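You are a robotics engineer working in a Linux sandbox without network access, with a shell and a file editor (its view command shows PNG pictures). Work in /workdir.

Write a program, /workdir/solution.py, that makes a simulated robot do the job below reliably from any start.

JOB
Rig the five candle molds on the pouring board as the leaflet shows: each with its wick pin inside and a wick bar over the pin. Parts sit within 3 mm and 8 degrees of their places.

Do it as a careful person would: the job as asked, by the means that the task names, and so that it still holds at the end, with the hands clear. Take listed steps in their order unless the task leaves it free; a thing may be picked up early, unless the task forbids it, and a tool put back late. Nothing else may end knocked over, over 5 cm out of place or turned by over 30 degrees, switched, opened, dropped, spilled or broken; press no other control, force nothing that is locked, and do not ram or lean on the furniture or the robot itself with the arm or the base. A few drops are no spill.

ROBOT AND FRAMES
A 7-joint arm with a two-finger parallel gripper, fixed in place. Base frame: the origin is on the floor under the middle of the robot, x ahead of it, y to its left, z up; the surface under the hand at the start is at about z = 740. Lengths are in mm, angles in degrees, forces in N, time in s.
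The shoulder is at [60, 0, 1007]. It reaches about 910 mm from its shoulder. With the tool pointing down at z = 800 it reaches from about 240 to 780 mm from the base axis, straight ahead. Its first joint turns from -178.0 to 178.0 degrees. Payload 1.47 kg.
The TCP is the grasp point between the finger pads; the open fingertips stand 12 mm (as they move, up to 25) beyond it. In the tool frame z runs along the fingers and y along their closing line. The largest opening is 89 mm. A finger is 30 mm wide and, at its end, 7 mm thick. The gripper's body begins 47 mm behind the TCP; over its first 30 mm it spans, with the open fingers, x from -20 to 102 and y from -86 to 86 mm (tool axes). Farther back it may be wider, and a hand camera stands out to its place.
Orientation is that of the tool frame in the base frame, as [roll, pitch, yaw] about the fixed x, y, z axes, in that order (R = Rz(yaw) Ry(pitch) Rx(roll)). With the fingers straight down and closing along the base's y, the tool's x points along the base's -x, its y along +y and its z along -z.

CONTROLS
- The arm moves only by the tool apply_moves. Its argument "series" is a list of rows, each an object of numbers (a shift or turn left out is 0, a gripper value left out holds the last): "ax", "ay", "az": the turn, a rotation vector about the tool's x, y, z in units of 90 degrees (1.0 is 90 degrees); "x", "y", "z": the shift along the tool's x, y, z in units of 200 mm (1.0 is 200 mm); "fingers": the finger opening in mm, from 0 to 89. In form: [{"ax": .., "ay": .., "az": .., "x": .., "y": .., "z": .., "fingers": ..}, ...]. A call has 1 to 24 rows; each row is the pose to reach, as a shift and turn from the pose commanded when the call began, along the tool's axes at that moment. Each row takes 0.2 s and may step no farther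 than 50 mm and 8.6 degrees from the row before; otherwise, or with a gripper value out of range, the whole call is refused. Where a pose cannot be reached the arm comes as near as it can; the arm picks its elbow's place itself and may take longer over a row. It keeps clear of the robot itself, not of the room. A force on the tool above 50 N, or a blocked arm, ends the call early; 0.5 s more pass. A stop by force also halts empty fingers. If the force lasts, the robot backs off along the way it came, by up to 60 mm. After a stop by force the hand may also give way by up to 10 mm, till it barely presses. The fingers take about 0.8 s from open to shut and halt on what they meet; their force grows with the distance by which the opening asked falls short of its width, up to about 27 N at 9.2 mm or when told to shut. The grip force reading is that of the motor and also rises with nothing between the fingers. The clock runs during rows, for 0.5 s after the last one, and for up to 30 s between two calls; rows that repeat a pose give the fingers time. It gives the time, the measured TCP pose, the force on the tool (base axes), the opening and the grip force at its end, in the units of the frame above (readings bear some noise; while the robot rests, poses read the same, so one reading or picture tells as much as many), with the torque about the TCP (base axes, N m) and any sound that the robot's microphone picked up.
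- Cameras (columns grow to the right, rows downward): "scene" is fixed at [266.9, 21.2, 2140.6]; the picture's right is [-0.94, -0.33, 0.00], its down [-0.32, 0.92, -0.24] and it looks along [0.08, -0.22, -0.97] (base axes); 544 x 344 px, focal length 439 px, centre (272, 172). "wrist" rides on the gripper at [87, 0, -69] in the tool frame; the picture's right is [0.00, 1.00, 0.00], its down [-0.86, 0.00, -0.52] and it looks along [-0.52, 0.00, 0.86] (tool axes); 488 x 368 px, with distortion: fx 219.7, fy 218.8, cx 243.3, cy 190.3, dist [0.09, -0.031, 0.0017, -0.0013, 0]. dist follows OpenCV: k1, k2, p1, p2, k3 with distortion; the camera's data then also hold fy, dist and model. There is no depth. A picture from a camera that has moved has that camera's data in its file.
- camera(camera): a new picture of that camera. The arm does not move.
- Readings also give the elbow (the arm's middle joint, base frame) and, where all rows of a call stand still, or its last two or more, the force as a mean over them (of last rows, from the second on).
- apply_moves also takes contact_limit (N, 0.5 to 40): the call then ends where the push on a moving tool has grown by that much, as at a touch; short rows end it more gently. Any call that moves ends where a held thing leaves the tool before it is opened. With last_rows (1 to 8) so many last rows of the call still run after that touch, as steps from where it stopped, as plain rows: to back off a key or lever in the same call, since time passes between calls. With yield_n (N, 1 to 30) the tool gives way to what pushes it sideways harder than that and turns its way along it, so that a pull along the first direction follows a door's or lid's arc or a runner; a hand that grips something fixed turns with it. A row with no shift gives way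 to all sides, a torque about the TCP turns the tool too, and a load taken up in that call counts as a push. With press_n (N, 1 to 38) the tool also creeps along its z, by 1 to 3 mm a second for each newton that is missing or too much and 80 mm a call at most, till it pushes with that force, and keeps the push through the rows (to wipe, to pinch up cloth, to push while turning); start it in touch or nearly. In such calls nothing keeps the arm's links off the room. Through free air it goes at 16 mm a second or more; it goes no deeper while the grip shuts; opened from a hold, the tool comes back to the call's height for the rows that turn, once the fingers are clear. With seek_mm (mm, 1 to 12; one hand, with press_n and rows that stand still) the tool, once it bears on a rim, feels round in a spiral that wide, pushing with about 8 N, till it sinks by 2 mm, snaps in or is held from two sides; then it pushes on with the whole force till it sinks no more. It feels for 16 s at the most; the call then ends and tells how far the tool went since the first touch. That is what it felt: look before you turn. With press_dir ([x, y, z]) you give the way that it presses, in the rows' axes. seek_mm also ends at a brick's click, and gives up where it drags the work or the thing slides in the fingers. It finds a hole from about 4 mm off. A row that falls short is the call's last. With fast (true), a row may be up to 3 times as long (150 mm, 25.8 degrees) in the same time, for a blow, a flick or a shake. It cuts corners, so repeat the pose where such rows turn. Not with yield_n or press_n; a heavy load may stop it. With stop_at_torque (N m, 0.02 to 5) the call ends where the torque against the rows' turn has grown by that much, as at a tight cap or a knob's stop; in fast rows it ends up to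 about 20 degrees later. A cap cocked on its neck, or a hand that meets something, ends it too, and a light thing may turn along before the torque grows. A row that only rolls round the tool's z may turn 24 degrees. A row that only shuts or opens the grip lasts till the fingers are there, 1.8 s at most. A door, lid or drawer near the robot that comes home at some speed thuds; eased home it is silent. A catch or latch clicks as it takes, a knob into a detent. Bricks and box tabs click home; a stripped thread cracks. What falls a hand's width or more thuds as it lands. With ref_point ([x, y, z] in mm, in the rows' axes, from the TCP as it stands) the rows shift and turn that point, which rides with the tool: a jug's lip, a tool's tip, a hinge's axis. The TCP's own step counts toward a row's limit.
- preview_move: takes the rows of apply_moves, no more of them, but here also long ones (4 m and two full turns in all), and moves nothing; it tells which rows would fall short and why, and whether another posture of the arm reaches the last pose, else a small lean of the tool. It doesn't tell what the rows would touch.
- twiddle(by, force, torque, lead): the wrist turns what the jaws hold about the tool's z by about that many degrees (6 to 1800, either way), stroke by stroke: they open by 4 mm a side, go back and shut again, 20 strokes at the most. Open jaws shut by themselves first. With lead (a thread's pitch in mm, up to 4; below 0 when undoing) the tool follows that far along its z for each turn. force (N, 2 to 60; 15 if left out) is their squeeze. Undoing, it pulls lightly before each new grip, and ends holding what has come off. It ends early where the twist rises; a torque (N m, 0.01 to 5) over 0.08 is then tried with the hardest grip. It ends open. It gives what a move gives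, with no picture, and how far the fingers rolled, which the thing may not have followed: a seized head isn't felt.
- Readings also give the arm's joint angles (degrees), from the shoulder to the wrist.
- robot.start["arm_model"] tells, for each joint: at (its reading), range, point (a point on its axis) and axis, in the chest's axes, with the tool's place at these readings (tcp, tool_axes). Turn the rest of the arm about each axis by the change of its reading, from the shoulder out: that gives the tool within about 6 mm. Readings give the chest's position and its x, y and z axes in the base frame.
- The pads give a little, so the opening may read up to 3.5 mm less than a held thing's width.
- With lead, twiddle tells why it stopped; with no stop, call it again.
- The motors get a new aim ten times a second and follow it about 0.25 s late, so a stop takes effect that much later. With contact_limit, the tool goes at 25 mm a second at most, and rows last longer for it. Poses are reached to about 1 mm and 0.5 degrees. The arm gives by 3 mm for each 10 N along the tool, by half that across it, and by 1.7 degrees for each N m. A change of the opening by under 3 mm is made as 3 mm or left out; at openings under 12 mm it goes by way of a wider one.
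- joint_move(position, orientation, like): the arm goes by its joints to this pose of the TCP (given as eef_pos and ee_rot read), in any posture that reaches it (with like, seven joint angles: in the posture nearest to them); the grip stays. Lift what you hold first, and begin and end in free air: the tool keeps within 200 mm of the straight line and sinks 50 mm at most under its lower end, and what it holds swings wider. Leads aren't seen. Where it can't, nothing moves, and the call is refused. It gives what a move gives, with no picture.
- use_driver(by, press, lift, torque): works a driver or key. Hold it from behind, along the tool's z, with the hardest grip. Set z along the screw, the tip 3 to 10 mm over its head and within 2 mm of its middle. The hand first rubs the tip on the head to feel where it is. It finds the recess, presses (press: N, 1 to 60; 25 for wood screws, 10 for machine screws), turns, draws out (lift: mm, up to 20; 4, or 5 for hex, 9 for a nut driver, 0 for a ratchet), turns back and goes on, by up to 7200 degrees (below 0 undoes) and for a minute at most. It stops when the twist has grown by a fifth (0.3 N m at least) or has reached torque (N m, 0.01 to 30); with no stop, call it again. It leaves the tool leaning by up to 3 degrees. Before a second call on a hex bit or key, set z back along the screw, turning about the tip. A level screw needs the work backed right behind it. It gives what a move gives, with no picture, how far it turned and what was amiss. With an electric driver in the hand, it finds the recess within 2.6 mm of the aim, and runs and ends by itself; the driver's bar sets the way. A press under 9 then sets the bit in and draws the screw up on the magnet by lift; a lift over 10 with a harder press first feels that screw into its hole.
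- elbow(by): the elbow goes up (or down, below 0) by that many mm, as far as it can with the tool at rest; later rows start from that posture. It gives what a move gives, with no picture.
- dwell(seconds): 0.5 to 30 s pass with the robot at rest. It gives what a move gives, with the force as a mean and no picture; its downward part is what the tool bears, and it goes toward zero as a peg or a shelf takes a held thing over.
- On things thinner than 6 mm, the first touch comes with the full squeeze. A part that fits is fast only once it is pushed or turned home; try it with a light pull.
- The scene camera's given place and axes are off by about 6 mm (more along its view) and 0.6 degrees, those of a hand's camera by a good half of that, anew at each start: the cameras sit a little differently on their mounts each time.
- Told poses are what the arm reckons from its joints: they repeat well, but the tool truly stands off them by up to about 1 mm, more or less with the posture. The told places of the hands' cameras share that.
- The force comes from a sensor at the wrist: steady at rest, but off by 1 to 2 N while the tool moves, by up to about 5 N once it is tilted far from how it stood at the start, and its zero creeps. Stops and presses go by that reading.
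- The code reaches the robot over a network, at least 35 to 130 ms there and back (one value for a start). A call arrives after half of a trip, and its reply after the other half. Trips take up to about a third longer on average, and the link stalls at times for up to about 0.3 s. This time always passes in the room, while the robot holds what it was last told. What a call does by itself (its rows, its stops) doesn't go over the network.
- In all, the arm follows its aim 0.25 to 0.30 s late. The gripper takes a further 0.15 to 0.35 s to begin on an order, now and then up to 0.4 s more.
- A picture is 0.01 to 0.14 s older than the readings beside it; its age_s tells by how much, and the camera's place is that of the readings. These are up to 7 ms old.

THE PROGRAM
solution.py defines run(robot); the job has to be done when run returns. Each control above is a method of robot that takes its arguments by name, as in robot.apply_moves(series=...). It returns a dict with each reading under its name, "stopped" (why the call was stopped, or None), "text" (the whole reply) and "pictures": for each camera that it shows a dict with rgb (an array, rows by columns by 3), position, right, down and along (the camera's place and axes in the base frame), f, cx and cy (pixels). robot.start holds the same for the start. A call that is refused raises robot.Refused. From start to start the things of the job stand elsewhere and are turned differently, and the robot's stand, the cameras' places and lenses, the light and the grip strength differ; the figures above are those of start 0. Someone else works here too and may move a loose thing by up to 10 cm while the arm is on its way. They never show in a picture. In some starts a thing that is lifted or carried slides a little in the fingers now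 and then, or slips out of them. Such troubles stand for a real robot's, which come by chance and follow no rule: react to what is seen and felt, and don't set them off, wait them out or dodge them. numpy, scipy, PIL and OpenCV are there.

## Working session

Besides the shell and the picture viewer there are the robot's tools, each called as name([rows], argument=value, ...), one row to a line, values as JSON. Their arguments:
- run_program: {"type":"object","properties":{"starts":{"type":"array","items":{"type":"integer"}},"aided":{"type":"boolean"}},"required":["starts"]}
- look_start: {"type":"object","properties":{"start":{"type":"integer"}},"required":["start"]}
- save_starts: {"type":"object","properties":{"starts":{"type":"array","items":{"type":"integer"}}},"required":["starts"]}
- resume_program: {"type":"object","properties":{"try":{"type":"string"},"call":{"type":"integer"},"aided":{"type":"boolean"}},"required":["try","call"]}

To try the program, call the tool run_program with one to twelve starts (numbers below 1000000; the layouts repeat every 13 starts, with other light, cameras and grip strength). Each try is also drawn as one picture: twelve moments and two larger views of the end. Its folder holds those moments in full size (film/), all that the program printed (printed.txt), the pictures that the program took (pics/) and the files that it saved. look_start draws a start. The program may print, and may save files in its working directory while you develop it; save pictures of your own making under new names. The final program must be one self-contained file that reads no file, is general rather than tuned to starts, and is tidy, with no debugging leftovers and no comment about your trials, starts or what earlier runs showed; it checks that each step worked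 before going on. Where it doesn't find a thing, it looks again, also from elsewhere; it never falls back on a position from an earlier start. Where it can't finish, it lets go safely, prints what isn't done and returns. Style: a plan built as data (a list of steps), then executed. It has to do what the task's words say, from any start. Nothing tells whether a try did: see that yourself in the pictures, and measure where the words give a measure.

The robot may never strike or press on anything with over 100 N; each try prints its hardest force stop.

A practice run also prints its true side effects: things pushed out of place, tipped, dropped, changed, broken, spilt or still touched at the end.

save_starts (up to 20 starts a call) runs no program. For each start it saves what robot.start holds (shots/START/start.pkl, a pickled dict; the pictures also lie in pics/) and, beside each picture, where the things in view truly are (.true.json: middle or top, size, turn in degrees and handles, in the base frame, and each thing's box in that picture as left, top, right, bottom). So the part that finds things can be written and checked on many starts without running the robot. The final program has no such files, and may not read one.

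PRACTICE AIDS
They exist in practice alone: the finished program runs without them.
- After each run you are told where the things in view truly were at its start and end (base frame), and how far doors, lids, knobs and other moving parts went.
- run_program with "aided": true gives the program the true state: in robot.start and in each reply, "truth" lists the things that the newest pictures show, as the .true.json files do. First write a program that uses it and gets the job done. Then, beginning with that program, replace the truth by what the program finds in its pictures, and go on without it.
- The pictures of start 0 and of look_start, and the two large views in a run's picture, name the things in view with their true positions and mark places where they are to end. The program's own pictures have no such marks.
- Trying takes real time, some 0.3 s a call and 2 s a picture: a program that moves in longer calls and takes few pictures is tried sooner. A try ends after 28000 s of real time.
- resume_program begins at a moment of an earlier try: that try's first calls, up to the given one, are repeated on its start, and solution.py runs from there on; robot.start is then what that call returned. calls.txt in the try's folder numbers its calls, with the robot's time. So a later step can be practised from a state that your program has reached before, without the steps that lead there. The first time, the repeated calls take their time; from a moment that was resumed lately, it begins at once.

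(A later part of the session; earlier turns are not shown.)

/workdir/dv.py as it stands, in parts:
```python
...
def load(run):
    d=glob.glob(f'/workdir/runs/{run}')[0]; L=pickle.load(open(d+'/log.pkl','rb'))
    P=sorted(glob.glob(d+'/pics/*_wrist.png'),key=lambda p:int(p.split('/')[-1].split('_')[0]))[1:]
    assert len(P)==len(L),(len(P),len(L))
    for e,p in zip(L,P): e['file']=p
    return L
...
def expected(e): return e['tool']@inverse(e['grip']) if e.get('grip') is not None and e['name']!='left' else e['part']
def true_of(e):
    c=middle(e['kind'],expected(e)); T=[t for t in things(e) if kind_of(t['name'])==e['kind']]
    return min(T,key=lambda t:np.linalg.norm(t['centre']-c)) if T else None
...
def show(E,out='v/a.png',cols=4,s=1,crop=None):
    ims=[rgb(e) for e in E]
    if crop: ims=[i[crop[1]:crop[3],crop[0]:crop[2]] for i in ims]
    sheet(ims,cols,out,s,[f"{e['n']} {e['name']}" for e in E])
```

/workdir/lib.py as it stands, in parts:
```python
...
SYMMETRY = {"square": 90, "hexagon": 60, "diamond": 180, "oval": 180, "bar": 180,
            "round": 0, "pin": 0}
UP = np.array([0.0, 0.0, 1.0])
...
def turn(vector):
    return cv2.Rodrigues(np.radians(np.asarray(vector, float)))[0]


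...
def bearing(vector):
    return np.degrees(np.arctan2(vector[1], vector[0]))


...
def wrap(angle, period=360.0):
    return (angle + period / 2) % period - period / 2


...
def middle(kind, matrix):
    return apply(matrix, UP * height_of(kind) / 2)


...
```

run_program(starts=[0,1,2,3], aided=true)

```text
start 0: the program ran to its end; ended at 558 s after 350 calls; force stops 0; side effects: none; picture: runs/008_start0/film.png
truly, at the start (base frame, mm): wick pin middle [302.0, -351.0, 784.0], turned 156.0 degrees; wick pin middle [226.0, -712.0, 784.0], turned -151.0 degrees; wick pin middle [250.0, -446.0, 784.0], turned 103.0 degrees; wick pin middle [425.0, -625.0, 784.0], turned -65.0 degrees; wick pin middle [130.0, -446.0, 784.0], turned 8.0 degrees; hexagonal mold middle [352.0, -445.0, 772.0], turned -174.0 degrees; round mold middle [591.0, -22.0, 772.0], turned 112.0 degrees; diamond mold middle [672.0, -200.0, 772.0], turned -128.0 degrees; oval mold middle [710.0, -311.0, 772.0], turned -93.0 degrees; square mold middle [328.0, -127.0, 772.0], turned 90.0 degrees; wick bar middle [425.0, -341.0, 746.0], turned -51.0 degrees; wick bar middle [528.0, -181.0, 746.0], turned 123.0 degrees; wick bar middle [217.0, -580.0, 746.0], turned 69.0 degrees; wick bar middle [352.0, -249.0, 746.0], turned 140.0 degrees; wick bar middle [79.0, -501.0, 746.0], turned -11.0 degrees
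truly, at the end (base frame, mm): wick pin middle [583.0, -328.0, 805.0], turned -107.0 degrees; wick pin middle [470.0, -442.0, 805.0], turned 121.0 degrees; wick pin middle [526.0, -385.0, 805.0], turned -51.0 degrees; hexagonal mold middle [582.0, -329.0, 793.0], turned -75.0 degrees; round mold middle [526.0, -385.0, 793.0], turned 112.0 degrees; diamond mold middle [469.0, -442.0, 793.0], turned -135.0 degrees; oval mold middle [413.0, -497.0, 793.0], turned -135.0 degrees; square mold middle [306.0, -474.0, 770.0], turned 127.0 degrees; wick bar middle [425.0, -341.0, 746.0], turned -51.0 degrees; wick bar middle [413.0, -498.0, 832.0], turned 135.0 degrees; wick bar middle [470.0, -442.0, 832.0], turned 135.0 degrees; wick bar middle [527.0, -385.0, 832.0], turned 135.0 degrees; wick bar middle [583.0, -328.0, 832.0], turned -46.0 degrees; leaflet middle [670.0, -601.0, 873.0], turned -134.0 degrees

start 1: the program ran to its end; ended at 503 s after 303 calls; force stops 0; side effects: none; picture: runs/008_start1/film.png
truly, at the start (base frame, mm): wick pin middle [269.0, -319.0, 784.0], turned -162.0 degrees; wick pin middle [386.0, -685.0, 784.0], turned 167.0 degrees; wick pin middle [399.0, -281.0, 784.0], turned 93.0 degrees; wick pin middle [251.0, -447.0, 784.0], turned 84.0 degrees; wick pin middle [308.0, -464.0, 784.0], turned -91.0 degrees; hexagonal mold middle [579.0, -53.0, 772.0], turned 170.0 degrees; round mold middle [740.0, -241.0, 772.0], turned 111.0 degrees; diamond mold middle [713.0, -143.0, 772.0], turned 131.0 degrees; oval mold middle [546.0, -502.0, 772.0], turned 12.0 degrees; square mold middle [504.0, -157.0, 772.0], turned 26.0 degrees; wick bar middle [210.0, -543.0, 746.0], turned 48.0 degrees; wick bar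 middle [348.0, -352.0, 746.0], turned -155.0 degrees; wick bar middle [602.0, -436.0, 746.0], turned -36.0 degrees; wick bar middle [376.0, -772.0, 746.0], turned 144.0 degrees; wick bar middle [221.0, -627.0, 746.0], turned -71.0 degrees
truly, at the end (base frame, mm): wick pin middle [583.0, -328.0, 805.0], turned -163.0 degrees; wick pin middle [469.0, -441.0, 805.0], turned 94.0 degrees; wick pin middle [526.0, -385.0, 805.0], turned 100.0 degrees; hexagonal mold middle [583.0, -328.0, 793.0], turned 165.0 degrees; round mold middle [526.0, -385.0, 793.0], turned 126.0 degrees; diamond mold middle [469.0, -441.0, 793.0], turned 45.0 degrees; oval mold middle [413.0, -497.0, 793.0], turned -135.0 degrees; square mold middle [356.0, -555.0, 793.0], turned -135.0 degrees; wick bar middle [413.0, -498.0, 832.0], turned 136.0 degrees; wick bar middle [470.0, -442.0, 832.0], turned 135.0 degrees; wick bar middle [526.0, -385.0, 832.0], turned -45.0 degrees; wick bar middle [582.0, -328.0, 832.0], turned 135.0 degrees; wick bar middle [356.0, -555.0, 832.0], turned -45.0 degrees; leaflet middle [663.0, -604.0, 873.0], turned -135.0 degrees

start 2: the program crashed; ended at 40 s after 26 calls; force stops 0; side effects: none; picture: runs/008_start2/film.png
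truly, at the start (base frame, mm): wick pin middle [348.0, -371.0, 784.0], turned 96.0 degrees; wick pin middle [263.0, -315.0, 784.0], turned 171.0 degrees; wick pin middle [295.0, -466.0, 784.0], turned -128.0 degrees; wick pin middle [271.0, -567.0, 784.0], turned 103.0 degrees; wick pin middle [411.0, -660.0, 784.0], turned 109.0 degrees; hexagonal mold middle [724.0, -197.0, 772.0], turned -109.0 degrees; round mold middle [831.0, -151.0, 772.0], turned -85.0 degrees; diamond mold middle [531.0, 14.0, 772.0], turned -156.0 degrees; oval mold middle [583.0, -122.0, 772.0], turned -149.0 degrees; square mold middle [699.0, -334.0, 772.0], turned 85.0 degrees; wick bar middle [603.0, -453.0, 746.0], turned 80.0 degrees; wick bar middle [259.0, -231.0, 746.0], turned 90.0 degrees; wick bar middle [141.0, -422.0, 746.0], turned 96.0 degrees; wick bar middle [460.0, -178.0, 746.0], turned -36.0 degrees; wick bar middle [166.0, -616.0, 746.0], turned -111.0 degrees
truly, at the end (base frame, mm): wick pin middle [348.0, -371.0, 784.0], turned 96.0 degrees; wick pin middle [263.0, -315.0, 784.0], turned 171.0 degrees; wick pin middle [295.0, -466.0, 784.0], turned -128.0 degrees; wick pin middle [271.0, -567.0, 784.0], turned 103.0 degrees; wick pin middle [411.0, -660.0, 784.0], turned 109.0 degrees; hexagonal mold middle [724.0, -197.0, 772.0], turned -109.0 degrees; round mold middle [831.0, -151.0, 772.0], turned -85.0 degrees; diamond mold middle [531.0, 14.0, 772.0], turned -156.0 degrees; oval mold middle [583.0, -122.0, 772.0], turned -149.0 degrees; square mold middle [699.0, -334.0, 772.0], turned 85.0 degrees; wick bar middle [603.0, -453.0, 746.0], turned 80.0 degrees; wick bar middle [259.0, -231.0, 746.0], turned 90.0 degrees; wick bar middle [141.0, -422.0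, 746.0], turned 96.0 degrees; wick bar middle [460.0, -178.0, 746.0], turned -36.0 degrees; wick bar middle [166.0, -616.0, 746.0], turned -111.0 degrees; leaflet middle [676.0, -582.0, 873.0], turned -136.0 degrees
Traceback (most recent call last):
  File "solution.py", line 1084, in run
    _run(_Robot(robot))
    ~~~~^^^^^^^^^^^^^^^
  File "solution.py", line 1050, in run
    job.survey()
    ~~~~~~~~~~^^
  File "solution.py", line 934, in survey
    arm.move(arm.viewpoint(apply(board, [x, y, 0]), 330, 0, 20, 20))
    ~~~~~~~~^^^^^^^^^^^^^^^^^^^^^^^^^^^^^^^^^^^^^^^^^^^^^^^^^^^^^^^^
  File "solution.py", line 637, in move
    raise Trouble(f"the arm stopped short ({self.reading['stopped'] or 'out of reach'})")
<run_path>.Trouble: the arm stopped short (out of reach)

start 3: the program ran to its end; ended at 543 s after 334 calls; force stops 0; side effects: none; picture: runs/008_start3/film.png
truly, at the start (base frame, mm): wick pin middle [199.0, -406.0, 784.0], turned -1.0 degrees; wick pin middle [165.0, -496.0, 784.0], turned 180.0 degrees; wick pin middle [273.0, -616.0, 784.0], turned -18.0 degrees; wick pin middle [435.0, -618.0, 784.0], turned 111.0 degrees; wick pin middle [128.0, -662.0, 784.0], turned 19.0 degrees; hexagonal mold middle [524.0, -137.0, 772.0], turned 152.0 degrees; round mold middle [752.0, -342.0, 772.0], turned -73.0 degrees; diamond mold middle [675.0, -143.0, 772.0], turned 10.0 degrees; oval mold middle [604.0, -207.0, 772.0], turned 141.0 degrees; square mold middle [408.0, -177.0, 772.0], turned 95.0 degrees; wick bar middle [449.0, -259.0, 746.0], turned -87.0 degrees; wick bar middle [402.0, -343.0, 746.0], turned -153.0 degrees; wick bar middle [279.0, -435.0, 746.0], turned -176.0 degrees; wick bar middle [251.0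, -334.0, 746.0], turned 50.0 degrees; wick bar middle [533.0, -508.0, 746.0], turned 132.0 degrees
truly, at the end (base frame, mm): wick pin middle [469.0, -441.0, 805.0], turned 10.0 degrees; wick pin middle [583.0, -328.0, 805.0], turned 140.0 degrees; wick pin middle [526.0, -385.0, 805.0], turned 62.0 degrees; hexagonal mold middle [583.0, -328.0, 793.0], turned 165.0 degrees; round mold middle [526.0, -385.0, 793.0], turned -43.0 degrees; diamond mold middle [470.0, -442.0, 793.0], turned 45.0 degrees; oval mold middle [413.0, -497.0, 793.0], turned 45.0 degrees; square mold middle [356.0, -554.0, 793.0], turned -45.0 degrees; wick bar middle [357.0, -555.0, 832.0], turned -44.0 degrees; wick bar middle [526.0, -384.0, 832.0], turned 135.0 degrees; wick bar middle [413.0, -498.0, 832.0], turned 134.0 degrees; wick bar middle [470.0, -441.0, 832.0], turned 135.0 degrees; wick bar middle [583.0, -328.0, 832.0], turned 135.0 degrees; leaflet middle [630.0, -631.0, 873.0], turned -137.0 degrees
```

```bash
cd /workdir; for s in 0 1 3; do echo == $s; sed "s/Step(kind=//; s/, seat=/ /" runs/008_start$s/log.txt | cut -c1-170; done
```

```text
== 0
[27] survey [ 469.4 -441.9  740. ] 0.24 17
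[29] hover 'pin' 'square') 0.88 1.0 [ 0.4  0.7 -0. ]
[29] grasp 0.0 [-5.  0.  0.  0.] 5 True
[34] closed -0.4 4.8 25.0 [0.0, 0.4, 0.0] 0.84 1.0 [-0.9  0.5 -0. ]
[42] down True 2.9 [-0.4, 0.5, -0.2] 4.8 True
[47] hover 'pin' 'oval') 0.92 1.0 [ 0.   0.2 -0. ]
[47] grasp 0.0 [6. 0. 0. 0.] 4 True
[52] closed -0.3 4.8 25.1 [-0.3, 0.1, -0.1] 0.82 1.0 [-0.4  0.6 -0.1]
[60] down True 6.2 [-0.6, 0.7, -0.4] 4.8 True
[65] hover 'pin' 'diamond') 0.94 1.0 [ 0.3  1.  -0. ]
[65] grasp 0.0 [7. 0. 0. 0.] 5 True
[70] closed 0.3 4.8 25.2 [-0.1, 0.1, -0.2] 0.8 1.0 [ 0.   0.5 -0.1]
[78] down True 1.9 [-0.4, 0.0, -0.6] 4.8 True
[83] hover 'pin' 'round') 0.97 1.0 [-1.6 -0.2 -0. ]
[83] grasp 0.8 [ -0.  -0. -20.   0.] 5 True
[88] closed -0.1 4.8 25.3 [-0.4, -0.3, -0.4] 0.85 0.5 [-0.3  0.6  0. ]
[96] down True 3.0 [-0.4, -0.3, -0.4] 4.8 True
[101] hover 'pin' 'hexagon') 0.91 1.0 [ 0.   0.8 -0. ]
[101] grasp 0.8 [  2.  -0. -20.   0.] 4 True
[106] closed 0.1 4.8 25.7 [-0.2, -0.3, -0.4] 0.83 0.48 [-0.2 -0.   0. ]
[114] down True 2.1 [-0.4, -0.2, -0.6] 4.8 True
[119] hover 'square' 'square') 0.91 1.0 [ 0.4 -0.  -0.1]
[119] grasp 0.6 [25.  0.  0.  0.] 44 True
[124] closed 0.3 32.4 0.0 [-0.3, -0.2, -0.2] 0.0 0.4 [0. 0. 0.]
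[124] TROUBLE 'square' 'square') missed [ 330. -127.  804.]
[131] hover 'square' 'square') 0.91 1.0 [ 0.4 -0.  -0. ]
[131] grasp 0.7 [36.  0.  0.  0.] 44 True
[136] closed 0.1 44.0 26.8 [-0.1, -0.1, -0.1] 0.94 0.47 [-0.6 -0.   0.2]
[144] down True 6.0 [-0.4, -0.2, 0.0] 44.0 True
[149] hover 'oval' 'oval') 0.91 1.0 [ 0.   0.3 -0.1]
[149] grasp 3.4 [-68.   0. -30.   0.] 42 True
[154] closed -0.9 42.0 27.4 [-0.3, -0.9, -0.5] 0.78 0.63 [ 0.8 -0.3  0.2]
[162] down True 0.0 [-0.8, -0.6, 0.0] 42.0 True
[167] hover 'diamond' 'diamond') 0.72 1.0 [ 0.5  0.1 -0.1]
[167] grasp 0.9 [-57.  -0. -10.   0.] 41 True
[172] closed -0.1 41.2 26.6 [-0.4, -0.1, -0.5] 0.95 0.48 [0.  0.1 0.1]
[180] down True 8.4 [-0.7, 0.3, -0.7] 40.8 True
[185] hover 'round' 'round') 0.62 1.0 [-0.7 -0.2 -0.2]
[185] grasp 0.2 [2. 0. 0. 0.] 48 True
[190] closed 0.4 48.4 26.3 [-0.1, 0.0, -0.3] 0.9 0.63 [0.2 0.6 0.2]
[198] down True -0.0 [-0.3, -0.2, -0.4] 48.4 True
[203] hover 'hexagon' 'hexagon') 0.93 1.0 [-0.5 -0.4 -0.1]
[203] grasp 0.5 [-27.  -0. -10.   0.] 46 True
[208] closed -0.2 46.0 27.3 [-0.5, -0.1, -0.4] 0.97 0.62 [0.1 0.2 0.2]
[216] down True -0.2 [-0.1, -0.4, -0.4] 46.0 True
[221] hover 'bar' 'square') 0.65 1.0 [-1.4  0.6  0. ]
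[221] grasp 0.0 [1. 0. 0. 0.] 15 True
[226] closed 0.9 14.4 27.4 [-0.4, -0.1, -0.6] 0.68 0.7 [ 0.2  0.5 -0.1]
[235] down True -1.5 [0.1, 0.4, 2.4] 14.4 False
[240] hover 'bar' 'oval') 0.66 1.0 [-0.1  0.2  0. ]
[240] grasp 0.1 [-37.   0.   0.   0.] 15 True
[245] closed 0.6 14.4 27.0 [-0.4, 0.3, -0.5] 0.76 0.72 [ 1.   0.5 -0.1]
[254] down True -1.9 [-0.8, 0.4, 0.1] 14.4 True
[259] hover 'bar' 'diamond') 0.9 1.0 [ 0.7  0.2 -0. ]
[259] grasp 0.1 [-36.   0.   0.   0.] 15 True
[264] closed 0.3 14.4 26.8 [-0.6, -0.2, -0.2] 0.83 0.65 [ 1.4  0.2 -0.1]
[273] down True -0.3 [-0.8, 0.0, -0.1] 14.4 True
[278] hover 'bar' 'round') 0.67 1.0 [-0.1 -0.3 -0. ]
[278] grasp 0.4 [65.  0.  0.  0.] 15 True
[283] closed 0.4 14.4 26.7 [-0.7, -0.2, -0.6] 0.67 0.57 [-0.6 -0.7 -0. ]
[292] down True -0.9 [-1.0, 0.3, 2.6] 14.4 False
[297] hover 'bar' 'hexagon') 0.39 1.0 [-0.1 -0.3  0. ]
[299] hover 'bar' 'hexagon') 0.37 1.0 [-0.1 -0.5  0. ]
[301] hover 'bar' 'hexagon') 0.4 1.0 [-0.1 -0.6  0. ]
[303] hover 'bar' 'hexagon') 0.36 1.0 [-0.1 -0.3  0. ]
[305] hover 'bar' 'hexagon') 0.38 1.0 [-0.1 -0.4  0. ]
[305] TROUBLE 'bar' 'hexagon') part not confirmed [  66. -500.  893.]
[312] hover 'bar' 'hexagon') 0.39 1.0 [-0.4 -0.3  0. ]
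[314] hover 'bar' 'hexagon') 0.39 1.0 [-0.5 -0.4  0. ]
[316] hover 'bar' 'hexagon') 0.41 1.0 [-0.1 -0.6  0. ]
[318] hover 'bar' 'hexagon') 0.38 1.0 [-0.1 -0.6  0. ]
[320] hover 'bar' 'hexagon') 0.41 1.0 [-0.1 -0.7  0. ]
[320] TROUBLE 'bar' 'hexagon') part not confirmed [  67. -499.  893.]
[327] hover 'bar' 'hexagon') 0.37 1.0 [-0.1 -0.5  0. ]
[329] hover 'bar' 'hexagon') 0.38 1.0 [-0.1 -0.3  0. ]
[331] hover 'bar' 'hexagon') 0.4 1.0 [-0.1 -0.5  0. ]
[333] hover 'bar' 'hexagon') 0.67 1.0 [ 0.2  0.  -0. ]
[333] grasp 2.3 [76.  0.  0.  0.] 15 True
[338] closed 0.6 14.8 26.8 [0.1, -0.4, 0.0] 0.59 0.65 [-0.4 -0.2 -0.1]
[347] down True -0.1 [-0.3, -0.3, 0.6] 14.8 True
== 1
[27] survey [ 468.8 -441.   739.5] 0.24 15
[29] hover 'pin' 'square') 0.91 1.0 [ 1.6  0.5 -0. ]
[29] grasp 0.0 [2. 0. 0. 0.] 5 True
[34] closed -0.4 4.8 26.1 [0.0, 0.1, 0.0] 0.87 1.0 [-0.7  0.4 -0. ]
[42] down True 15.1 [-0.1, 0.2, 0.6] 4.8 True
[47] hover 'pin' 'oval') 0.87 1.0 [-0.1  1.2 -0. ]
[47] grasp 0.0 [-3.  0.  0.  0.] 5 True
[52] closed -0.3 4.8 25.5 [0.2, 0.2, 0.4] 0.79 1.0 [-0.3 -0.  -0. ]
[60] down True 2.8 [0.1, 0.3, 0.2] 4.8 True
[65] hover 'pin' 'diamond') 0.92 1.0 [-1.4 -1.  -0. ]
[65] grasp 0.0 [-5.  0.  0.  0.] 5 True
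[70] closed 0.5 4.8 26.0 [0.0, 0.1, 0.1] 0.86 1.0 [-0.1  0.9 -0. ]
[78] down True 2.2 [0.1, 0.4, -0.3] 4.8 True
[83] hover 'pin' 'round') 0.94 1.0 [ 0.3  0.  -0. ]
[83] grasp 0.0 [7. 0. 0. 0.] 5 True
[88] closed 0.3 4.8 26.2 [0.6, -0.3, 0.2] 0.83 1.0 [-0.1  0.1 -0. ]
[96] down True 2.6 [-0.1, 0.5, 0.0] 4.8 True
[101] hover 'pin' 'hexagon') 0.95 1.0 [-1.1  0.3 -0. ]
[101] grasp 1.0 [  5.  -0. -20.   0.] 5 True
[106] closed -0.0 4.8 25.6 [0.0, 0.1, 0.6] 0.83 0.42 [-0.6  0.2  0. ]
[114] down True 0.2 [0.2, -0.2, 0.4] 4.8 True
[119] hover 'square' 'square') 0.7 1.0 [ 0.3 -0.2 -0.1]
[119] grasp 0.7 [45.  0.  0.  0.] 44 True
[124] closed 0.3 44.0 27.9 [0.0, 0.4, 0.6] 0.81 0.47 [-0.5 -0.2  0.3]
[133] down True -0.0 [0.0, 0.1, 0.8] 44.0 True
[138] hover 'oval' 'oval') 0.8 1.0 [ 0.1  0.2 -0.1]
[138] grasp 1.6 [ 57.  -0. -10.   0.] 42 True
[143] closed 0.1 42.0 27.7 [-0.1, 0.0, 0.1] 0.9 0.62 [ 0.1 -0.4  0.2]
[151] down True -0.2 [0.1, -0.1, 0.5] 42.0 True
[156] hover 'diamond' 'diamond') 0.7 1.0 [-0.3 -0.  -0.2]
[156] grasp 0.6 [ 17.  -0. -10.   0.] 41 True
[161] closed 0.0 40.8 27.8 [0.2, -0.2, 0.3] 0.98 0.48 [ 0.6 -0.1  0. ]
[169] down True -0.4 [-0.1, 0.0, 0.7] 40.8 True
[174] hover 'round' 'round') 0.59 1.0 [-0.3 -0.2 -0.1]
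[174] grasp 0.9 [  5.   0. -10.   0.] 48 True
[179] closed 0.3 48.0 28.3 [0.1, -0.1, 0.5] 0.9 0.62 [ 0.6 -0.   0.1]
[187] down True -0.2 [-0.1, -0.5, 0.7] 48.0 True
[192] hover 'hexagon' 'hexagon') 0.67 1.0 [-0.4  0.7 -0.1]
[192] grasp 0.3 [26.  0.  0.  0.] 46 True
[197] closed 0.6 46.0 27.9 [0.1, -0.1, 0.7] 0.89 0.6 [0.3 0.  0.2]
[205] down True -0.3 [0.4, 0.1, 0.8] 46.0 True
[210] hover 'bar' 'square') 0.69 1.0 [-0.3  1.1  0. ]
[210] grasp 0.0 [5. 0. 0. 0.] 15 True
[215] closed -0.3 14.5 28.0 [0.5, -0.1, 0.2] 0.83 0.61 [ 0.1 -1.  -0.1]
[224] down True -0.0 [0.0, 0.5, 0.5] 14.5 True
[229] hover 'bar' 'oval') 0.67 1.0 [0.7 0.2 0. ]
[229] grasp 0.3 [-57.   0.   0.   0.] 15 True
[234] closed 0.5 14.5 27.7 [0.0, 0.2, 0.4] 0.67 0.56 [-0.2 -0.5 -0. ]
[243] down True 0.0 [-0.3, 0.6, 0.6] 14.5 True
[248] hover 'bar' 'diamond') 0.73 1.0 [-0.5 -0.4 -0. ]
[248] grasp 0.6 [75.  0.  0.  0.] 15 True
[253] closed -0.4 14.5 27.6 [0.4, 0.1, 0.1] 0.64 0.56 [-0.1 -0.4 -0. ]
[262] down True -1.2 [0.2, -0.1, 0.4] 14.5 True
[267] hover 'bar' 'round') 0.51 1.0 [-0.1  0.1  0. ]
[267] grasp 2.8 [  1.  -0. -10.   0.] 15 True
[272] closed -0.2 14.8 27.9 [0.4, -0.3, 0.0] 0.53 0.7 [ 0.3 -0.1 -0. ]
[281] down True -0.0 [-0.2, -0.2, 0.8] 14.8 True
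[286] hover 'bar' 'hexagon') 0.89 1.0 [ 0.2 -0.2  0. ]
[286] grasp 6.7 [ 32.  -0. -40.   0.] 15 True
[291] closed 1.2 14.5 28.1 [0.3, -0.6, -0.1] 0.85 0.85 [-0.4 -0.  -0.2]
[300] down True -0.3 [0.6, -0.5, 0.7] 14.5 True
== 3
[27] survey [ 468.8 -441.3  738.7] 0.3 15
[29] hover 'pin' 'square') 0.92 1.0 [-0.7  0.6  0. ]
[29] grasp 0.0 [3. 0. 0. 0.] 4 True
[34] closed 0.3 4.8 26.1 [0.0, 0.6, -0.2] 0.83 1.0 [-0.2  1.   0. ]
[42] down True 2.8 [0.0, 0.7, -0.3] 4.8 True
[47] hover 'pin' 'oval') 0.92 1.0 [-0.3 -0.8  0. ]
[47] grasp 0.0 [-4.  0.  0.  0.] 4 True
[52] closed 0.7 4.8 26.1 [-0.2, 0.2, 0.0] 0.87 1.0 [-0.5  0.4 -0. ]
[60] down True 3.6 [-0.5, 0.6, 0.1] 4.8 True
[65] hover 'pin' 'diamond') 0.89 1.0 [-0.  0. -0.]
[65] grasp 0.0 [-4.  0.  0.  0.] 4 True
[70] closed -0.5 4.8 26.7 [-0.1, 0.3, 0.5] 0.81 1.0 [-0.1  0.6 -0. ]
[78] down True 3.4 [-0.3, 0.8, 0.0] 4.8 True
[83] hover 'pin' 'round') 0.9 1.0 [ 2.3  0.5 -0. ]
[83] grasp 0.2 [-6.  0.  0.  0.] 4 True
[88] closed 0.0 4.8 26.5 [-0.3, 0.6, -0.1] 0.85 1.0 [ 0.4  0.5 -0. ]
[96] down True 2.9 [-0.3, 0.3, -0.2] 4.8 True
[101] hover 'pin' 'hexagon') 0.92 1.0 [-1.8 -1.   0. ]
[101] grasp 0.8 [ -1.   0. -20.   0.] 5 True
[106] closed 0.8 4.8 25.9 [-1.0, 0.4, -0.4] 0.86 0.5 [0.1 0.4 0. ]
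[114] down True 2.4 [-0.6, 0.4, -0.1] 4.8 True
[119] hover 'square' 'square') 0.7 1.0 [-0.2  0.1 -0.2]
[119] grasp 0.6 [32.  0.  0.  0.] 44 True
[124] closed -0.0 44.0 28.0 [-0.7, 0.6, 1.4] 0.75 0.47 [0.4 0.  0.3]
[132] down True -0.1 [-0.4, 0.4, 0.5] 44.0 True
[137] hover 'oval' 'oval') 0.76 1.0 [-0.3 -0.1 -0.1]
[137] grasp 0.7 [-19.   0.   0.   0.] 42 True
[142] closed -0.2 42.0 27.9 [0.5, 0.0, 1.0] 0.62 0.63 [ 0.  -0.1  0.2]
[150] down True 0.2 [-0.4, 0.5, 0.2] 42.0 True
[155] hover 'diamond' 'diamond') 0.72 1.0 [-0.6 -0.1 -0.2]
[155] grasp 1.0 [-30.   0.   0.   0.] 41 True
[160] closed 0.7 40.7 28.2 [-0.3, 0.7, 0.3] 0.83 0.48 [-0.8 -0.2 -0.2]
[168] down True 0.0 [-0.9, 0.2, 0.0] 40.7 True
[173] hover 'round' 'round') 0.66 1.0 [ 0.  -0.3 -0.2]
[173] grasp 2.1 [ -4.   0. -20.   0.] 48 True
[178] closed 0.1 48.4 27.7 [-0.6, 0.3, 0.1] 0.64 0.62 [-0.2 -0.1 -0. ]
[186] down True 0.2 [-0.2, 0.6, 0.4] 48.4 True
[191] hover 'hexagon' 'hexagon') 0.72 1.0 [ 0.2 -0.4 -0.2]
[191] grasp 0.3 [19.  0.  0.  0.] 46 True
[196] closed -0.2 46.0 27.6 [-0.4, 0.7, 0.3] 0.88 0.58 [ 0.3 -0.2  0.4]
[204] down True -0.1 [-0.1, 0.7, 0.6] 46.0 True
[209] hover 'bar' 'square') 0.52 1.0 [-0.6  0.4 -0. ]
[209] grasp 0.3 [-52.   0.   0.   0.] 15 True
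[214] closed 0.5 14.7 28.1 [-0.2, 0.6, 0.4] 0.69 0.63 [ 0.6  0.  -0.2]
[223] down True -0.3 [-0.3, 1.0, 0.6] 14.7 True
[228] hover 'bar' 'oval') 0.78 1.0 [-0.9 -0.7  0. ]
[228] grasp 0.5 [67.  0.  0.  0.] 15 True
[233] closed -0.0 14.7 28.5 [-0.4, 0.4, 0.4] 0.79 0.72 [ 0.4 -0.5 -0.2]
[242] down True -0.5 [-0.3, 0.3, 0.6] 14.7 True
[247] hover 'bar' 'diamond') 0.8 1.0 [ 0.5  0.6 -0. ]
[247] grasp 0.5 [-70.   0.   0.   0.] 15 True
[252] closed 0.1 14.3 28.0 [0.1, 0.6, -0.1] 0.86 0.59 [-0.1  0.2 -0.2]
[261] down True -0.9 [-0.1, 0.7, 0.7] 14.3 True
[266] hover 'bar' 'round') 0.69 1.0 [-0.3 -0.3 -0. ]
[266] grasp 0.5 [72.  0.  0.  0.] 15 True
[271] closed 0.7 14.3 28.2 [-0.2, 0.3, 0.5] 0.7 0.52 [-0.   0.1 -0.1]
[280] down True -0.5 [0.1, 0.3, 0.4] 14.3 True
[285] hover 'bar' 'hexagon') 0.82 1.0 [ 0.9 -1.2  0. ]
[285] grasp 22.4 [ 30.   0. -10.   0.] 31 False
[290] closed 0.4 18.7 0.0 [-0.1, 0.6, 0.1] 0.0 0.54 [0. 0. 0.]
[290] TROUBLE 'bar' 'hexagon') missed [ 529. -506.  769.]
[297] hover 'bar' 'hexagon') 0.0 1.0 [0. 0. 0.]
[299] hover 'bar' 'hexagon') 0.85 1.0 [ 0.1  0.  -0. ]
[299] grasp 23.9 [40.  0.  0.  0.] 19 False
[304] closed 0.1 14.7 23.1 [0.1, 0.4, 0.0] 0.16 0.61 [ 0.9 -0.3 -0. ]
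[312] down False 0.6 [0.2, 0.7, 0.3] 14.7 True
[317] hover 'bar' 'hexagon') 0.74 1.0 [-0.3 -0.1 -0. ]
[317] grasp 0.3 [-54.   0.   0.   0.] 15 True
[322] closed -0.2 14.3 27.3 [0.0, 0.6, 0.1] 0.8 0.59 [ 0.  -0.  -0.1]
[331] down True -0.6 [0.1, 0.5, 0.6] 14.3 True
```

View /workdir/runs/008_start1/film.png

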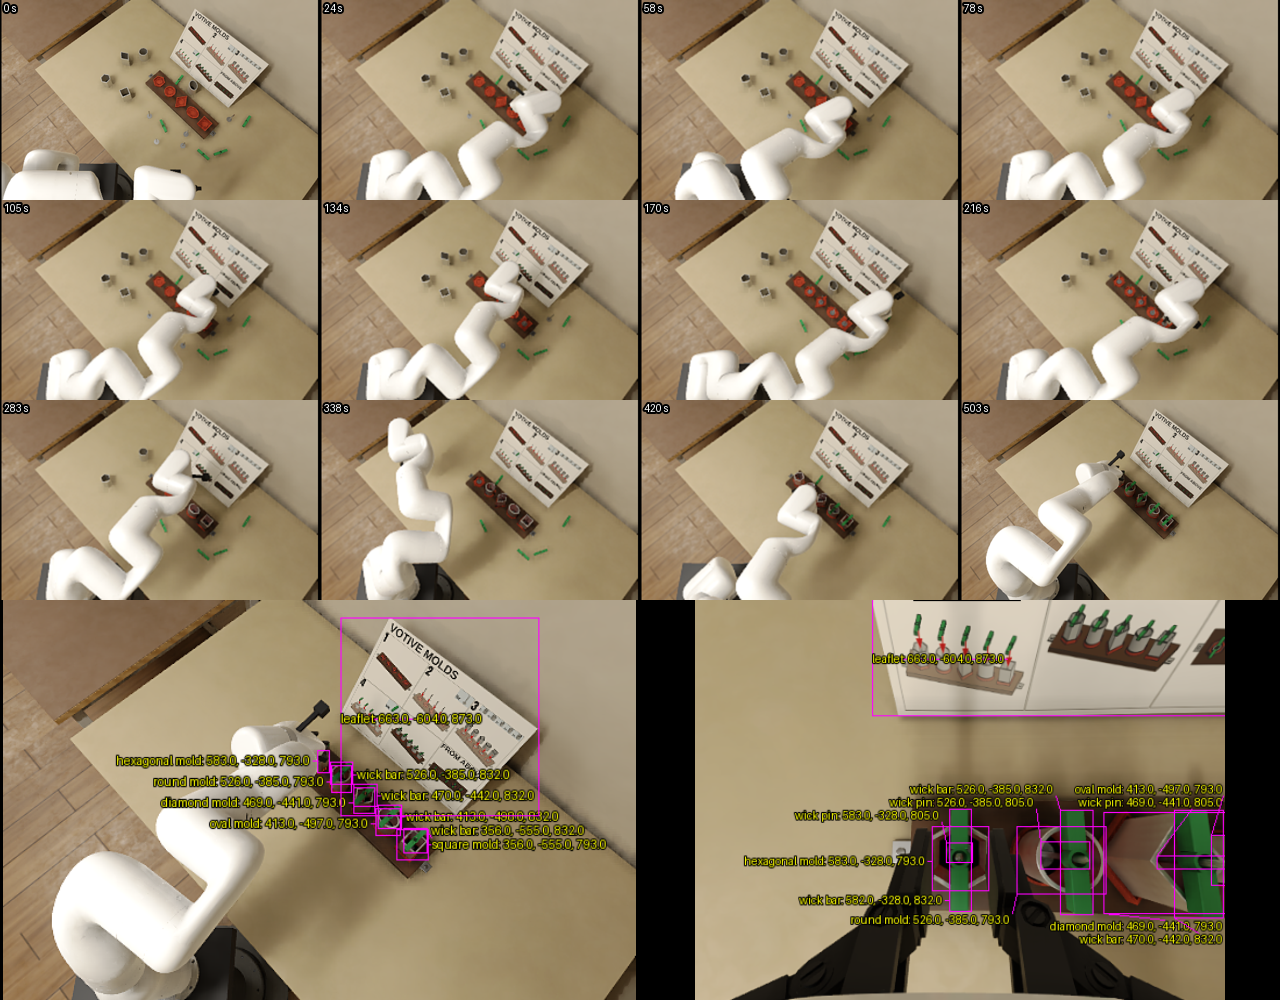

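```bash
cd /workdir && cat > e1.py <<'EOF'
from dv import *
for run in sys.argv[1:]:
    L=load(run); print('==',run); line=''
    for e in L[13:]:
        if not e.get('kind'): continue
        t=true_of(e)
        if e['name']=='hover': print(line); line=f"{e['n']:3d} {e['kind'][:5]:5s}"
        if t is None: line+=f" {e['name'][:2]}:none"; continue
        X=expected(e); d=t['centre']-middle(e['kind'],X); R=turn(UP*bearing(e['tool'][:3,0])); d=R.T@d
        yaw=wrap(t['yaw']-bearing(X[:3,0]),SYMMETRY[e['kind']] or 1e-9)
        line+=f" {e['name'][:3]}:{d[0]:4.1f},{d[1]:4.1f},{d[2]:4.1f}"+(f" y{yaw:.0f}" if abs(yaw)>1.5 else '')+(f" T{t['tilt']}" if t['tilt'] else '')
    print(line)
EOF
python3 e1.py 008_start0 008_start1 008_start3
```

```text
== 008_start0

 29 pin   hov: 0.0, 0.8, 0.0 clo: 0.5, 0.1, 0.0 lif: 1.1, 0.2,-0.1 ove: 0.9, 1.0, 0.5 low: 0.9, 1.1,-0.1 dow: 1.1, 1.3, 0.1 T1 lef:-0.3, 1.2,-0.0
 47 pin   hov: 0.2, 0.8, 0.0 clo: 0.3, 0.8, 0.0 lif: 0.5, 0.5, 0.1 ove: 1.2, 0.9,-3.8 low: 0.9,-0.3,-3.9 dow: 0.7, 0.0,-3.2 lef:-0.2, 0.4,-0.0
 65 pin   hov: 0.0, 1.3, 0.0 clo: 0.8, 0.5, 0.1 lif: 1.3,-0.3, 0.3 ove: 1.1, 0.1, 0.2 low: 1.1, 1.1, 0.1 dow: 0.7, 0.7, 0.1 T1 lef: 0.5, 0.4,-0.0
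 83 pin   hov:-0.2,-0.1, 0.0 clo: 0.5, 1.3, 0.0 lif: 1.3, 1.6, 0.4 ove: 0.2, 1.2,-0.1 low: 0.8, 1.5, 0.0 dow: 0.3, 1.3, 0.0 T1 lef:-0.3, 0.3,-0.0
101 pin   hov:-0.0, 1.2, 0.0 clo: 0.7, 1.0, 0.0 lif: 0.4, 1.3, 0.1 ove: 0.7, 1.1, 0.1 low: 0.5, 1.5,-0.1 T1 dow: 0.4, 0.8,-0.1 lef:-0.2, 1.0,-0.0
119 squar hov:-0.8,-0.1,-0.5 clo:-74.1,-7.7,-0.3 y2
131 squar hov:-0.2,-0.3,-0.4 clo:-0.6, 0.7, 0.6 lif: 0.2,-0.0, 0.6 ove:-0.9, 0.7, 0.6 low:-0.7, 0.8,-5.8 dow:-0.8, 0.4,-5.5 lef:-1.3, 0.0,-0.5
149 oval  hov:-0.7, 0.2,-0.4 clo:-0.4, 1.2, 0.6 lif:-0.8,-0.3,-0.0 ove:-0.4, 0.1, 0.1 low:-0.8,-0.5,-0.1 dow:-0.7,-0.7, 0.4 lef:-0.5,-0.1,-0.5
167 diamo hov:-1.2,-0.0,-0.4 clo:-0.9, 0.4, 0.7 lif:-0.7, 0.5,-0.2 ove:-1.1, 1.0,-0.0 low:-0.4, 1.1,-2.8 T2 dow:-0.4, 1.1,-1.9 T2 lef: 0.0,-0.4,-0.5
185 round hov:-0.7, 0.5,-0.4 clo: 0.0, 1.7, 0.7 lif:-0.3, 0.3,-0.5 ove:-0.2, 0.4,-0.3 low: 0.1, 0.7,-0.3 dow:-0.1, 0.7, 0.5 lef:-0.0, 0.5,-0.5
203 hexag hov:-0.4,-0.1,-0.3 clo:-0.7, 0.4, 0.9 lif:-0.4, 0.1, 0.0 ove: 0.6, 0.4, 0.0 low: 0.5, 0.4, 0.1 dow: 0.2, 1.1, 0.7 lef:-0.7, 0.1,-0.5
221 bar   hov:-1.3, 0.5, 0.1 clo: 0.1, 0.9, 0.0 lif: 0.0, 0.1, 0.5 ove: 1.0, 0.7, 1.7 low: 0.8, 0.4, 2.0 dow: 0.6, 0.6, 1.4 lef: 0.7, 0.6,44.0
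240 bar   hov:-0.2, 0.5, 0.0 clo:-0.0, 0.5, 0.0 lif:-0.5,-0.2, 0.1 ove: 0.9,-0.1, 2.3 low: 0.2, 0.2, 2.2 dow: 1.1, 0.3, 1.9 lef:-0.1, 0.5,-0.0
259 bar   hov:-0.9, 0.3, 0.0 clo:-1.2, 1.6, 0.0 lif:-0.6, 0.1, 0.4 ove: 1.0, 1.1, 0.2 T1 low: 0.5, 1.4,-0.1 dow: 0.3, 0.9, 0.3 T1 lef: 0.5, 0.4,-0.0
278 bar   hov: 0.4, 1.0, 0.0 T180 clo: 0.1, 0.3, 0.1 T180 lif: 0.8, 0.7, 0.0 T180 ove: 0.6, 0.9, 1.1 T180 low:-0.4, 1.0, 0.6 T180 dow: 0.3, 1.1, 0.9 T180 lef: 0.4, 1.0,-0.0 T180
297 bar   hov:12.2, 0.8, 0.0
299 bar   hov:12.2, 0.9, 0.0
301 bar   hov:12.2, 0.9, 0.0
303 bar   hov:12.2, 0.8, 0.0
305 bar   hov:12.2, 0.9, 0.0
312 bar   hov:-16.9, 0.6, 0.0
314 bar   hov:-16.9, 0.6, 0.0
316 bar   hov:12.2, 0.9, 0.0
318 bar   hov:12.2, 0.9, 0.0
320 bar   hov:12.2, 0.9, 0.0
327 bar   hov:12.2, 0.9, 0.0
329 bar   hov:12.2, 0.9, 0.0
331 bar   hov:12.2, 0.8, 0.0
333 bar   hov: 1.0, 1.5, 0.0 clo: 1.0, 0.5, 0.0 lif: 1.4, 0.8, 0.6 ove:-0.1, 0.5, 0.1 low: 0.1, 0.4, 0.4 dow:-0.6, 0.8, 0.1 lef:-0.5, 0.9,-0.0
== 008_start1

 29 pin   hov: 1.8, 1.7, 0.5 clo: 1.5, 0.1, 0.5 lif: 2.0, 0.2, 0.7 ove: 1.3, 0.2, 1.0 low: 1.4, 0.6,-14.7 dow: 1.7, 0.3,-14.6 lef: 1.4, 0.7, 0.5
 47 pin   hov: 0.8, 0.9, 0.5 clo: 1.9, 0.4, 0.5 lif: 2.4, 1.1, 0.2 ove: 2.1, 0.0, 0.7 low: 2.3, 1.1, 0.8 dow: 2.4, 0.7, 0.7 lef: 0.7, 0.5, 0.5
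 65 pin   hov: 0.9,-1.3, 0.5 clo: 1.8, 1.1, 0.6 lif: 1.9, 0.2, 0.8 ove: 2.3, 0.9, 0.8 low: 1.9, 0.8, 0.9 dow: 2.2, 0.3, 1.3 lef: 0.1, 0.1, 0.5
 83 pin   hov: 1.6, 0.6, 0.5 clo: 1.5, 0.4, 0.5 lif: 1.0, 0.7, 1.4 ove: 1.1, 0.2, 0.5 low: 1.1, 0.7, 1.1 dow: 2.1, 0.5, 0.9 lef: 0.8, 0.1, 0.5
101 pin   hov:-0.4,-0.6, 0.5 clo: 0.4, 0.2, 0.5 lif: 1.4, 0.1, 0.2 ove: 1.2, 0.6, 0.5 low: 1.0, 0.3, 0.3 T1 dow: 0.9, 0.8, 0.3 lef: 0.9, 0.5, 0.5
119 squar hov: 0.5, 0.5, 0.2 clo: 0.4,-0.2, 1.3 lif: 0.8, 0.4, 0.2 ove:-0.3, 0.5, 0.8 low:-0.2, 1.0, 0.6 dow: 0.5, 0.7, 1.0 lef: 0.4, 0.9, 0.0
138 oval  hov: 0.6,-0.6, 0.1 clo: 0.4,-0.8, 1.2 lif: 0.5,-0.8, 0.5 ove:-0.3, 0.6, 0.6 low:-0.6, 0.5, 1.3 dow:-1.0, 0.1, 1.2 lef:-1.0, 0.1, 0.0
156 diamo hov: 0.9, 0.2, 0.1 clo: 1.1,-0.8, 1.2 lif:-0.2,-0.4, 0.6 ove:-0.6,-0.2, 0.5 low: 0.2, 0.2, 0.9 dow:-0.1,-0.5, 1.4 lef:-0.0, 0.2, 0.0
174 round hov: 0.2,-0.3, 0.0 clo: 1.4, 0.3, 1.1 lif:-0.0, 0.1, 0.7 ove: 0.9, 0.4, 0.7 low: 0.7, 0.1, 0.9 dow: 0.7,-0.0, 1.2 lef: 0.6,-0.5, 0.0
192 hexag hov: 0.6, 0.7, 0.1 clo: 0.7,-0.1, 1.2 lif:-0.3,-0.1, 0.9 ove: 0.7, 0.0, 1.0 low:-0.3,-0.6, 1.0 dow: 0.2,-0.5, 1.3 lef: 0.9,-0.3, 0.0
210 bar   hov: 0.9,-0.0, 0.5 clo: 2.0,-0.1, 0.5 lif: 1.3, 0.0, 0.2 ove: 0.9,-0.2, 0.5 low: 0.7,-0.3, 0.3 dow: 0.9,-0.4, 0.5 lef: 0.9,-0.4, 0.5
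229 bar   hov: 0.5, 0.9, 0.6 clo: 0.5, 1.3, 0.5 lif: 1.1, 0.5, 0.3 ove: 1.1, 0.3, 1.0 low: 0.8, 0.5, 1.1 dow: 0.9, 0.3, 0.5 lef: 0.8, 0.2, 0.5
248 bar   hov: 0.1,-0.8, 0.6 clo: 0.7,-0.6, 0.6 lif: 1.0,-0.6, 0.3 ove: 1.2, 0.4, 1.3 low: 0.8,-0.0, 2.0 dow: 1.4, 0.6, 1.7 lef: 1.5, 0.2, 0.5
267 bar   hov: 0.7,-0.2, 0.5 clo: 0.9,-0.2, 0.5 y2 lif: 0.5,-0.3, 0.3 ove: 0.5, 0.8, 0.2 low: 0.6, 0.1, 0.8 dow: 0.3,-0.3, 0.5 lef: 0.8, 0.1, 0.5
286 bar   hov: 0.7, 0.2, 0.6 clo: 0.4, 0.2, 0.5 lif: 0.9,-0.1, 0.6 ove: 0.8, 0.2, 0.7 low: 0.1, 1.0, 0.4 dow: 0.7, 0.9, 0.8 lef: 0.0,-0.0, 0.5
== 008_start3

 29 pin   hov: 0.9, 0.5, 1.3 clo: 1.8, 1.0, 1.3 lif: 2.0, 0.5, 0.6 ove: 1.9, 0.0, 1.3 low: 2.7, 0.3, 1.2 dow: 2.7, 0.8, 1.4 lef: 0.5, 1.4, 1.3
 47 pin   hov: 1.7,-0.3, 1.3 clo: 1.0, 0.2, 1.3 lif: 2.2, 0.4, 1.3 ove: 1.5, 1.2, 1.4 low: 2.1, 0.7, 1.2 dow: 1.5, 1.2, 1.7 lef: 0.6, 0.6, 1.3
 65 pin   hov: 1.0, 0.4, 1.3 clo: 1.0, 0.5, 1.3 lif: 2.1,-0.0, 1.1 ove: 2.2,-0.1, 1.8 low: 1.8, 0.9, 0.9 dow: 1.8, 1.0, 0.9 lef:-0.1, 0.3, 1.3
 83 pin   hov: 0.8, 3.2, 1.3 clo: 1.3, 0.9, 1.3 lif: 1.5, 0.1, 0.9 ove: 1.7, 0.0, 1.5 low: 1.7,-0.0, 1.2 dow: 1.7, 0.3, 1.4 lef: 0.5, 0.2, 1.3
101 pin   hov: 0.6,-1.4, 1.3 clo: 1.1, 1.5, 1.3 lif: 0.4, 0.6, 1.1 ove: 1.0, 0.5, 0.4 low: 1.5, 0.8, 1.0 dow: 1.0, 1.0, 0.9 lef: 0.6, 0.7, 1.3
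119 squar hov: 0.6, 0.6, 0.8 clo: 0.8, 0.4, 1.9 lif: 0.3, 0.2, 1.0 ove:-0.9,-0.1, 1.4 low:-1.0, 0.1, 1.5 dow:-0.7, 0.2, 1.8 lef:-0.5, 0.1, 0.8
137 oval  hov:-0.3, 0.5, 0.8 clo:-0.1, 0.8, 1.9 lif: 0.3, 1.0, 1.4 ove:-0.3, 0.6, 1.5 low:-0.8, 0.5, 0.7 dow:-0.9,-0.2, 1.6 lef:-1.1,-0.0, 0.8
155 diamo hov: 0.5, 0.3, 0.8 clo: 0.8, 0.8, 2.0 lif: 0.4, 0.8, 1.2 ove: 2.0, 1.0, 1.3 low: 1.1, 0.0, 1.9 dow: 1.8, 0.7, 1.7 lef: 1.2,-0.5, 0.8
173 round hov: 0.0, 0.6, 0.8 clo:-0.2, 0.8, 1.9 lif:-0.3, 0.1, 1.2 ove: 0.3, 0.9, 1.2 low: 0.2,-0.2, 0.4 dow: 0.4, 0.5, 1.5 lef: 0.5,-0.2, 0.8
191 hexag hov: 0.8,-0.4, 0.8 clo: 0.6,-0.1, 2.0 lif: 0.4, 0.1, 0.7 ove: 0.3, 0.4, 1.3 low: 0.3, 0.2, 1.4 dow: 0.5, 0.2, 1.8 lef: 0.9, 0.1, 0.8
209 bar   hov: 1.0,-0.3, 1.3 clo: 0.5, 1.3, 1.3 lif: 0.9, 0.8, 1.7 ove: 1.3, 0.2, 1.3 low: 1.8, 0.5, 1.8 dow: 1.3,-0.1, 1.5 lef: 1.5, 0.5, 1.3
228 bar   hov: 0.5,-0.9, 1.3 y-2 clo: 1.4,-1.2, 1.3 lif: 1.1, 0.1, 1.3 ove: 0.3, 0.4, 1.5 low: 1.2, 0.9, 2.1 dow: 1.0, 1.0, 1.8 lef: 0.7, 0.4, 1.3
247 bar   hov:-0.4, 0.9, 1.3 clo: 0.3, 0.9, 1.3 lif: 0.3, 0.2, 1.8 ove: 1.1, 0.8, 2.4 low: 0.9, 0.1, 1.3 dow: 0.8, 0.6, 2.1 lef: 0.6, 1.0, 1.3
266 bar   hov: 0.4,-0.8, 1.4 clo: 1.3, 0.2, 1.4 lif: 0.4, 0.0, 1.6 ove: 0.1, 0.8, 1.7 low: 1.0, 1.1, 1.4 dow: 0.7, 1.0, 1.7 lef:-0.2, 0.9, 1.3
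285 bar   hov: 2.8,-1.1, 1.3 clo: 0.3, 0.5, 1.2 y25
297 bar   hov: 0.3, 0.5, 1.2 y25
299 bar   hov: 1.4, 0.3, 1.2 clo: 1.4,-0.7, 1.2 y11 lif: 1.7,-0.6, 1.1 y11 ove: 1.0, 0.0, 1.1 y11 low: 1.3,-0.0, 1.0 y11 dow: 1.2, 0.5, 0.6 y12 lef: 1.2, 0.8, 1.3 y12
317 bar   hov: 1.0, 1.1, 1.3 y12 clo: 1.0, 1.1, 1.3 lif: 1.3, 0.3, 1.5 ove: 1.8, 0.5, 2.2 low: 0.9, 0.5, 1.9 dow: 1.3, 0.9, 1.8 lef: 0.4, 0.8, 1.3
```

```bash
cd /workdir && python3 - <<'EOF'
import sys; sys.path.insert(0,'/workdir')
from dv import *
L=load('008_start0')
E=[e for e in L if 226<=e['n']<=240 or e['n'] in (119,124,297)]
for e in E: print(e['n'],e['name'],e['opening'],e['tool'][:3,3],e['reading']['ft_force'],e['reading']['grasp_force'])
show(E,cols=4)
EOF
sed -n 228,242p runs/008_start0/calls.txt
```

```text
119 hover 70.4 [ 328.5 -127.6  893.9] [-0.2, -0.3, -0.3] 0.1
124 closed 32.4 [ 329.8 -126.8  804. ] [-0.3, -0.2, -0.2] 0.0
226 closed 14.4 [ 352.  -250.2  768.6] [-0.4, -0.1, -0.6] 27.4
228 lifted 14.4 [ 351.4 -250.1  897.2] [-0.4, -0.2, -0.5] 26.7
230 over 14.4 [ 355.2 -555.8  896. ] [-0.3, -0.3, -0.5] 26.7
232 low 14.4 [ 356.6 -555.9  882.7] [-0.4, 0.0, -0.5] 27.0
235 down 14.4 [ 356.5 -556.1  853.3] [0.1, 0.4, 2.4] 26.6
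238 left 26.4 [ 356.3 -555.9  893.9] [-0.5, 0.1, -1.4] 0.1
240 hover 70.0 [ 528.9 -181.8  891.8] [-0.5, 0.0, -0.5] 0.0
297 hover 70.4 [  66.7 -499.3  894.9] [-0.4, -0.4, -0.4] 0.1
228 360.3 s camera
229 363.1 s apply_moves
230 363.1 s camera
231 364.1 s apply_moves
232 364.2 s camera
233 369.6 s apply_moves
234 371.8 s apply_moves
235 371.8 s camera
236 373.4 s apply_moves
237 374.8 s apply_moves
238 374.9 s camera
239 380.1 s apply_moves
240 380.1 s camera
241 383.0 s apply_moves
242 384.4 s apply_moves
```

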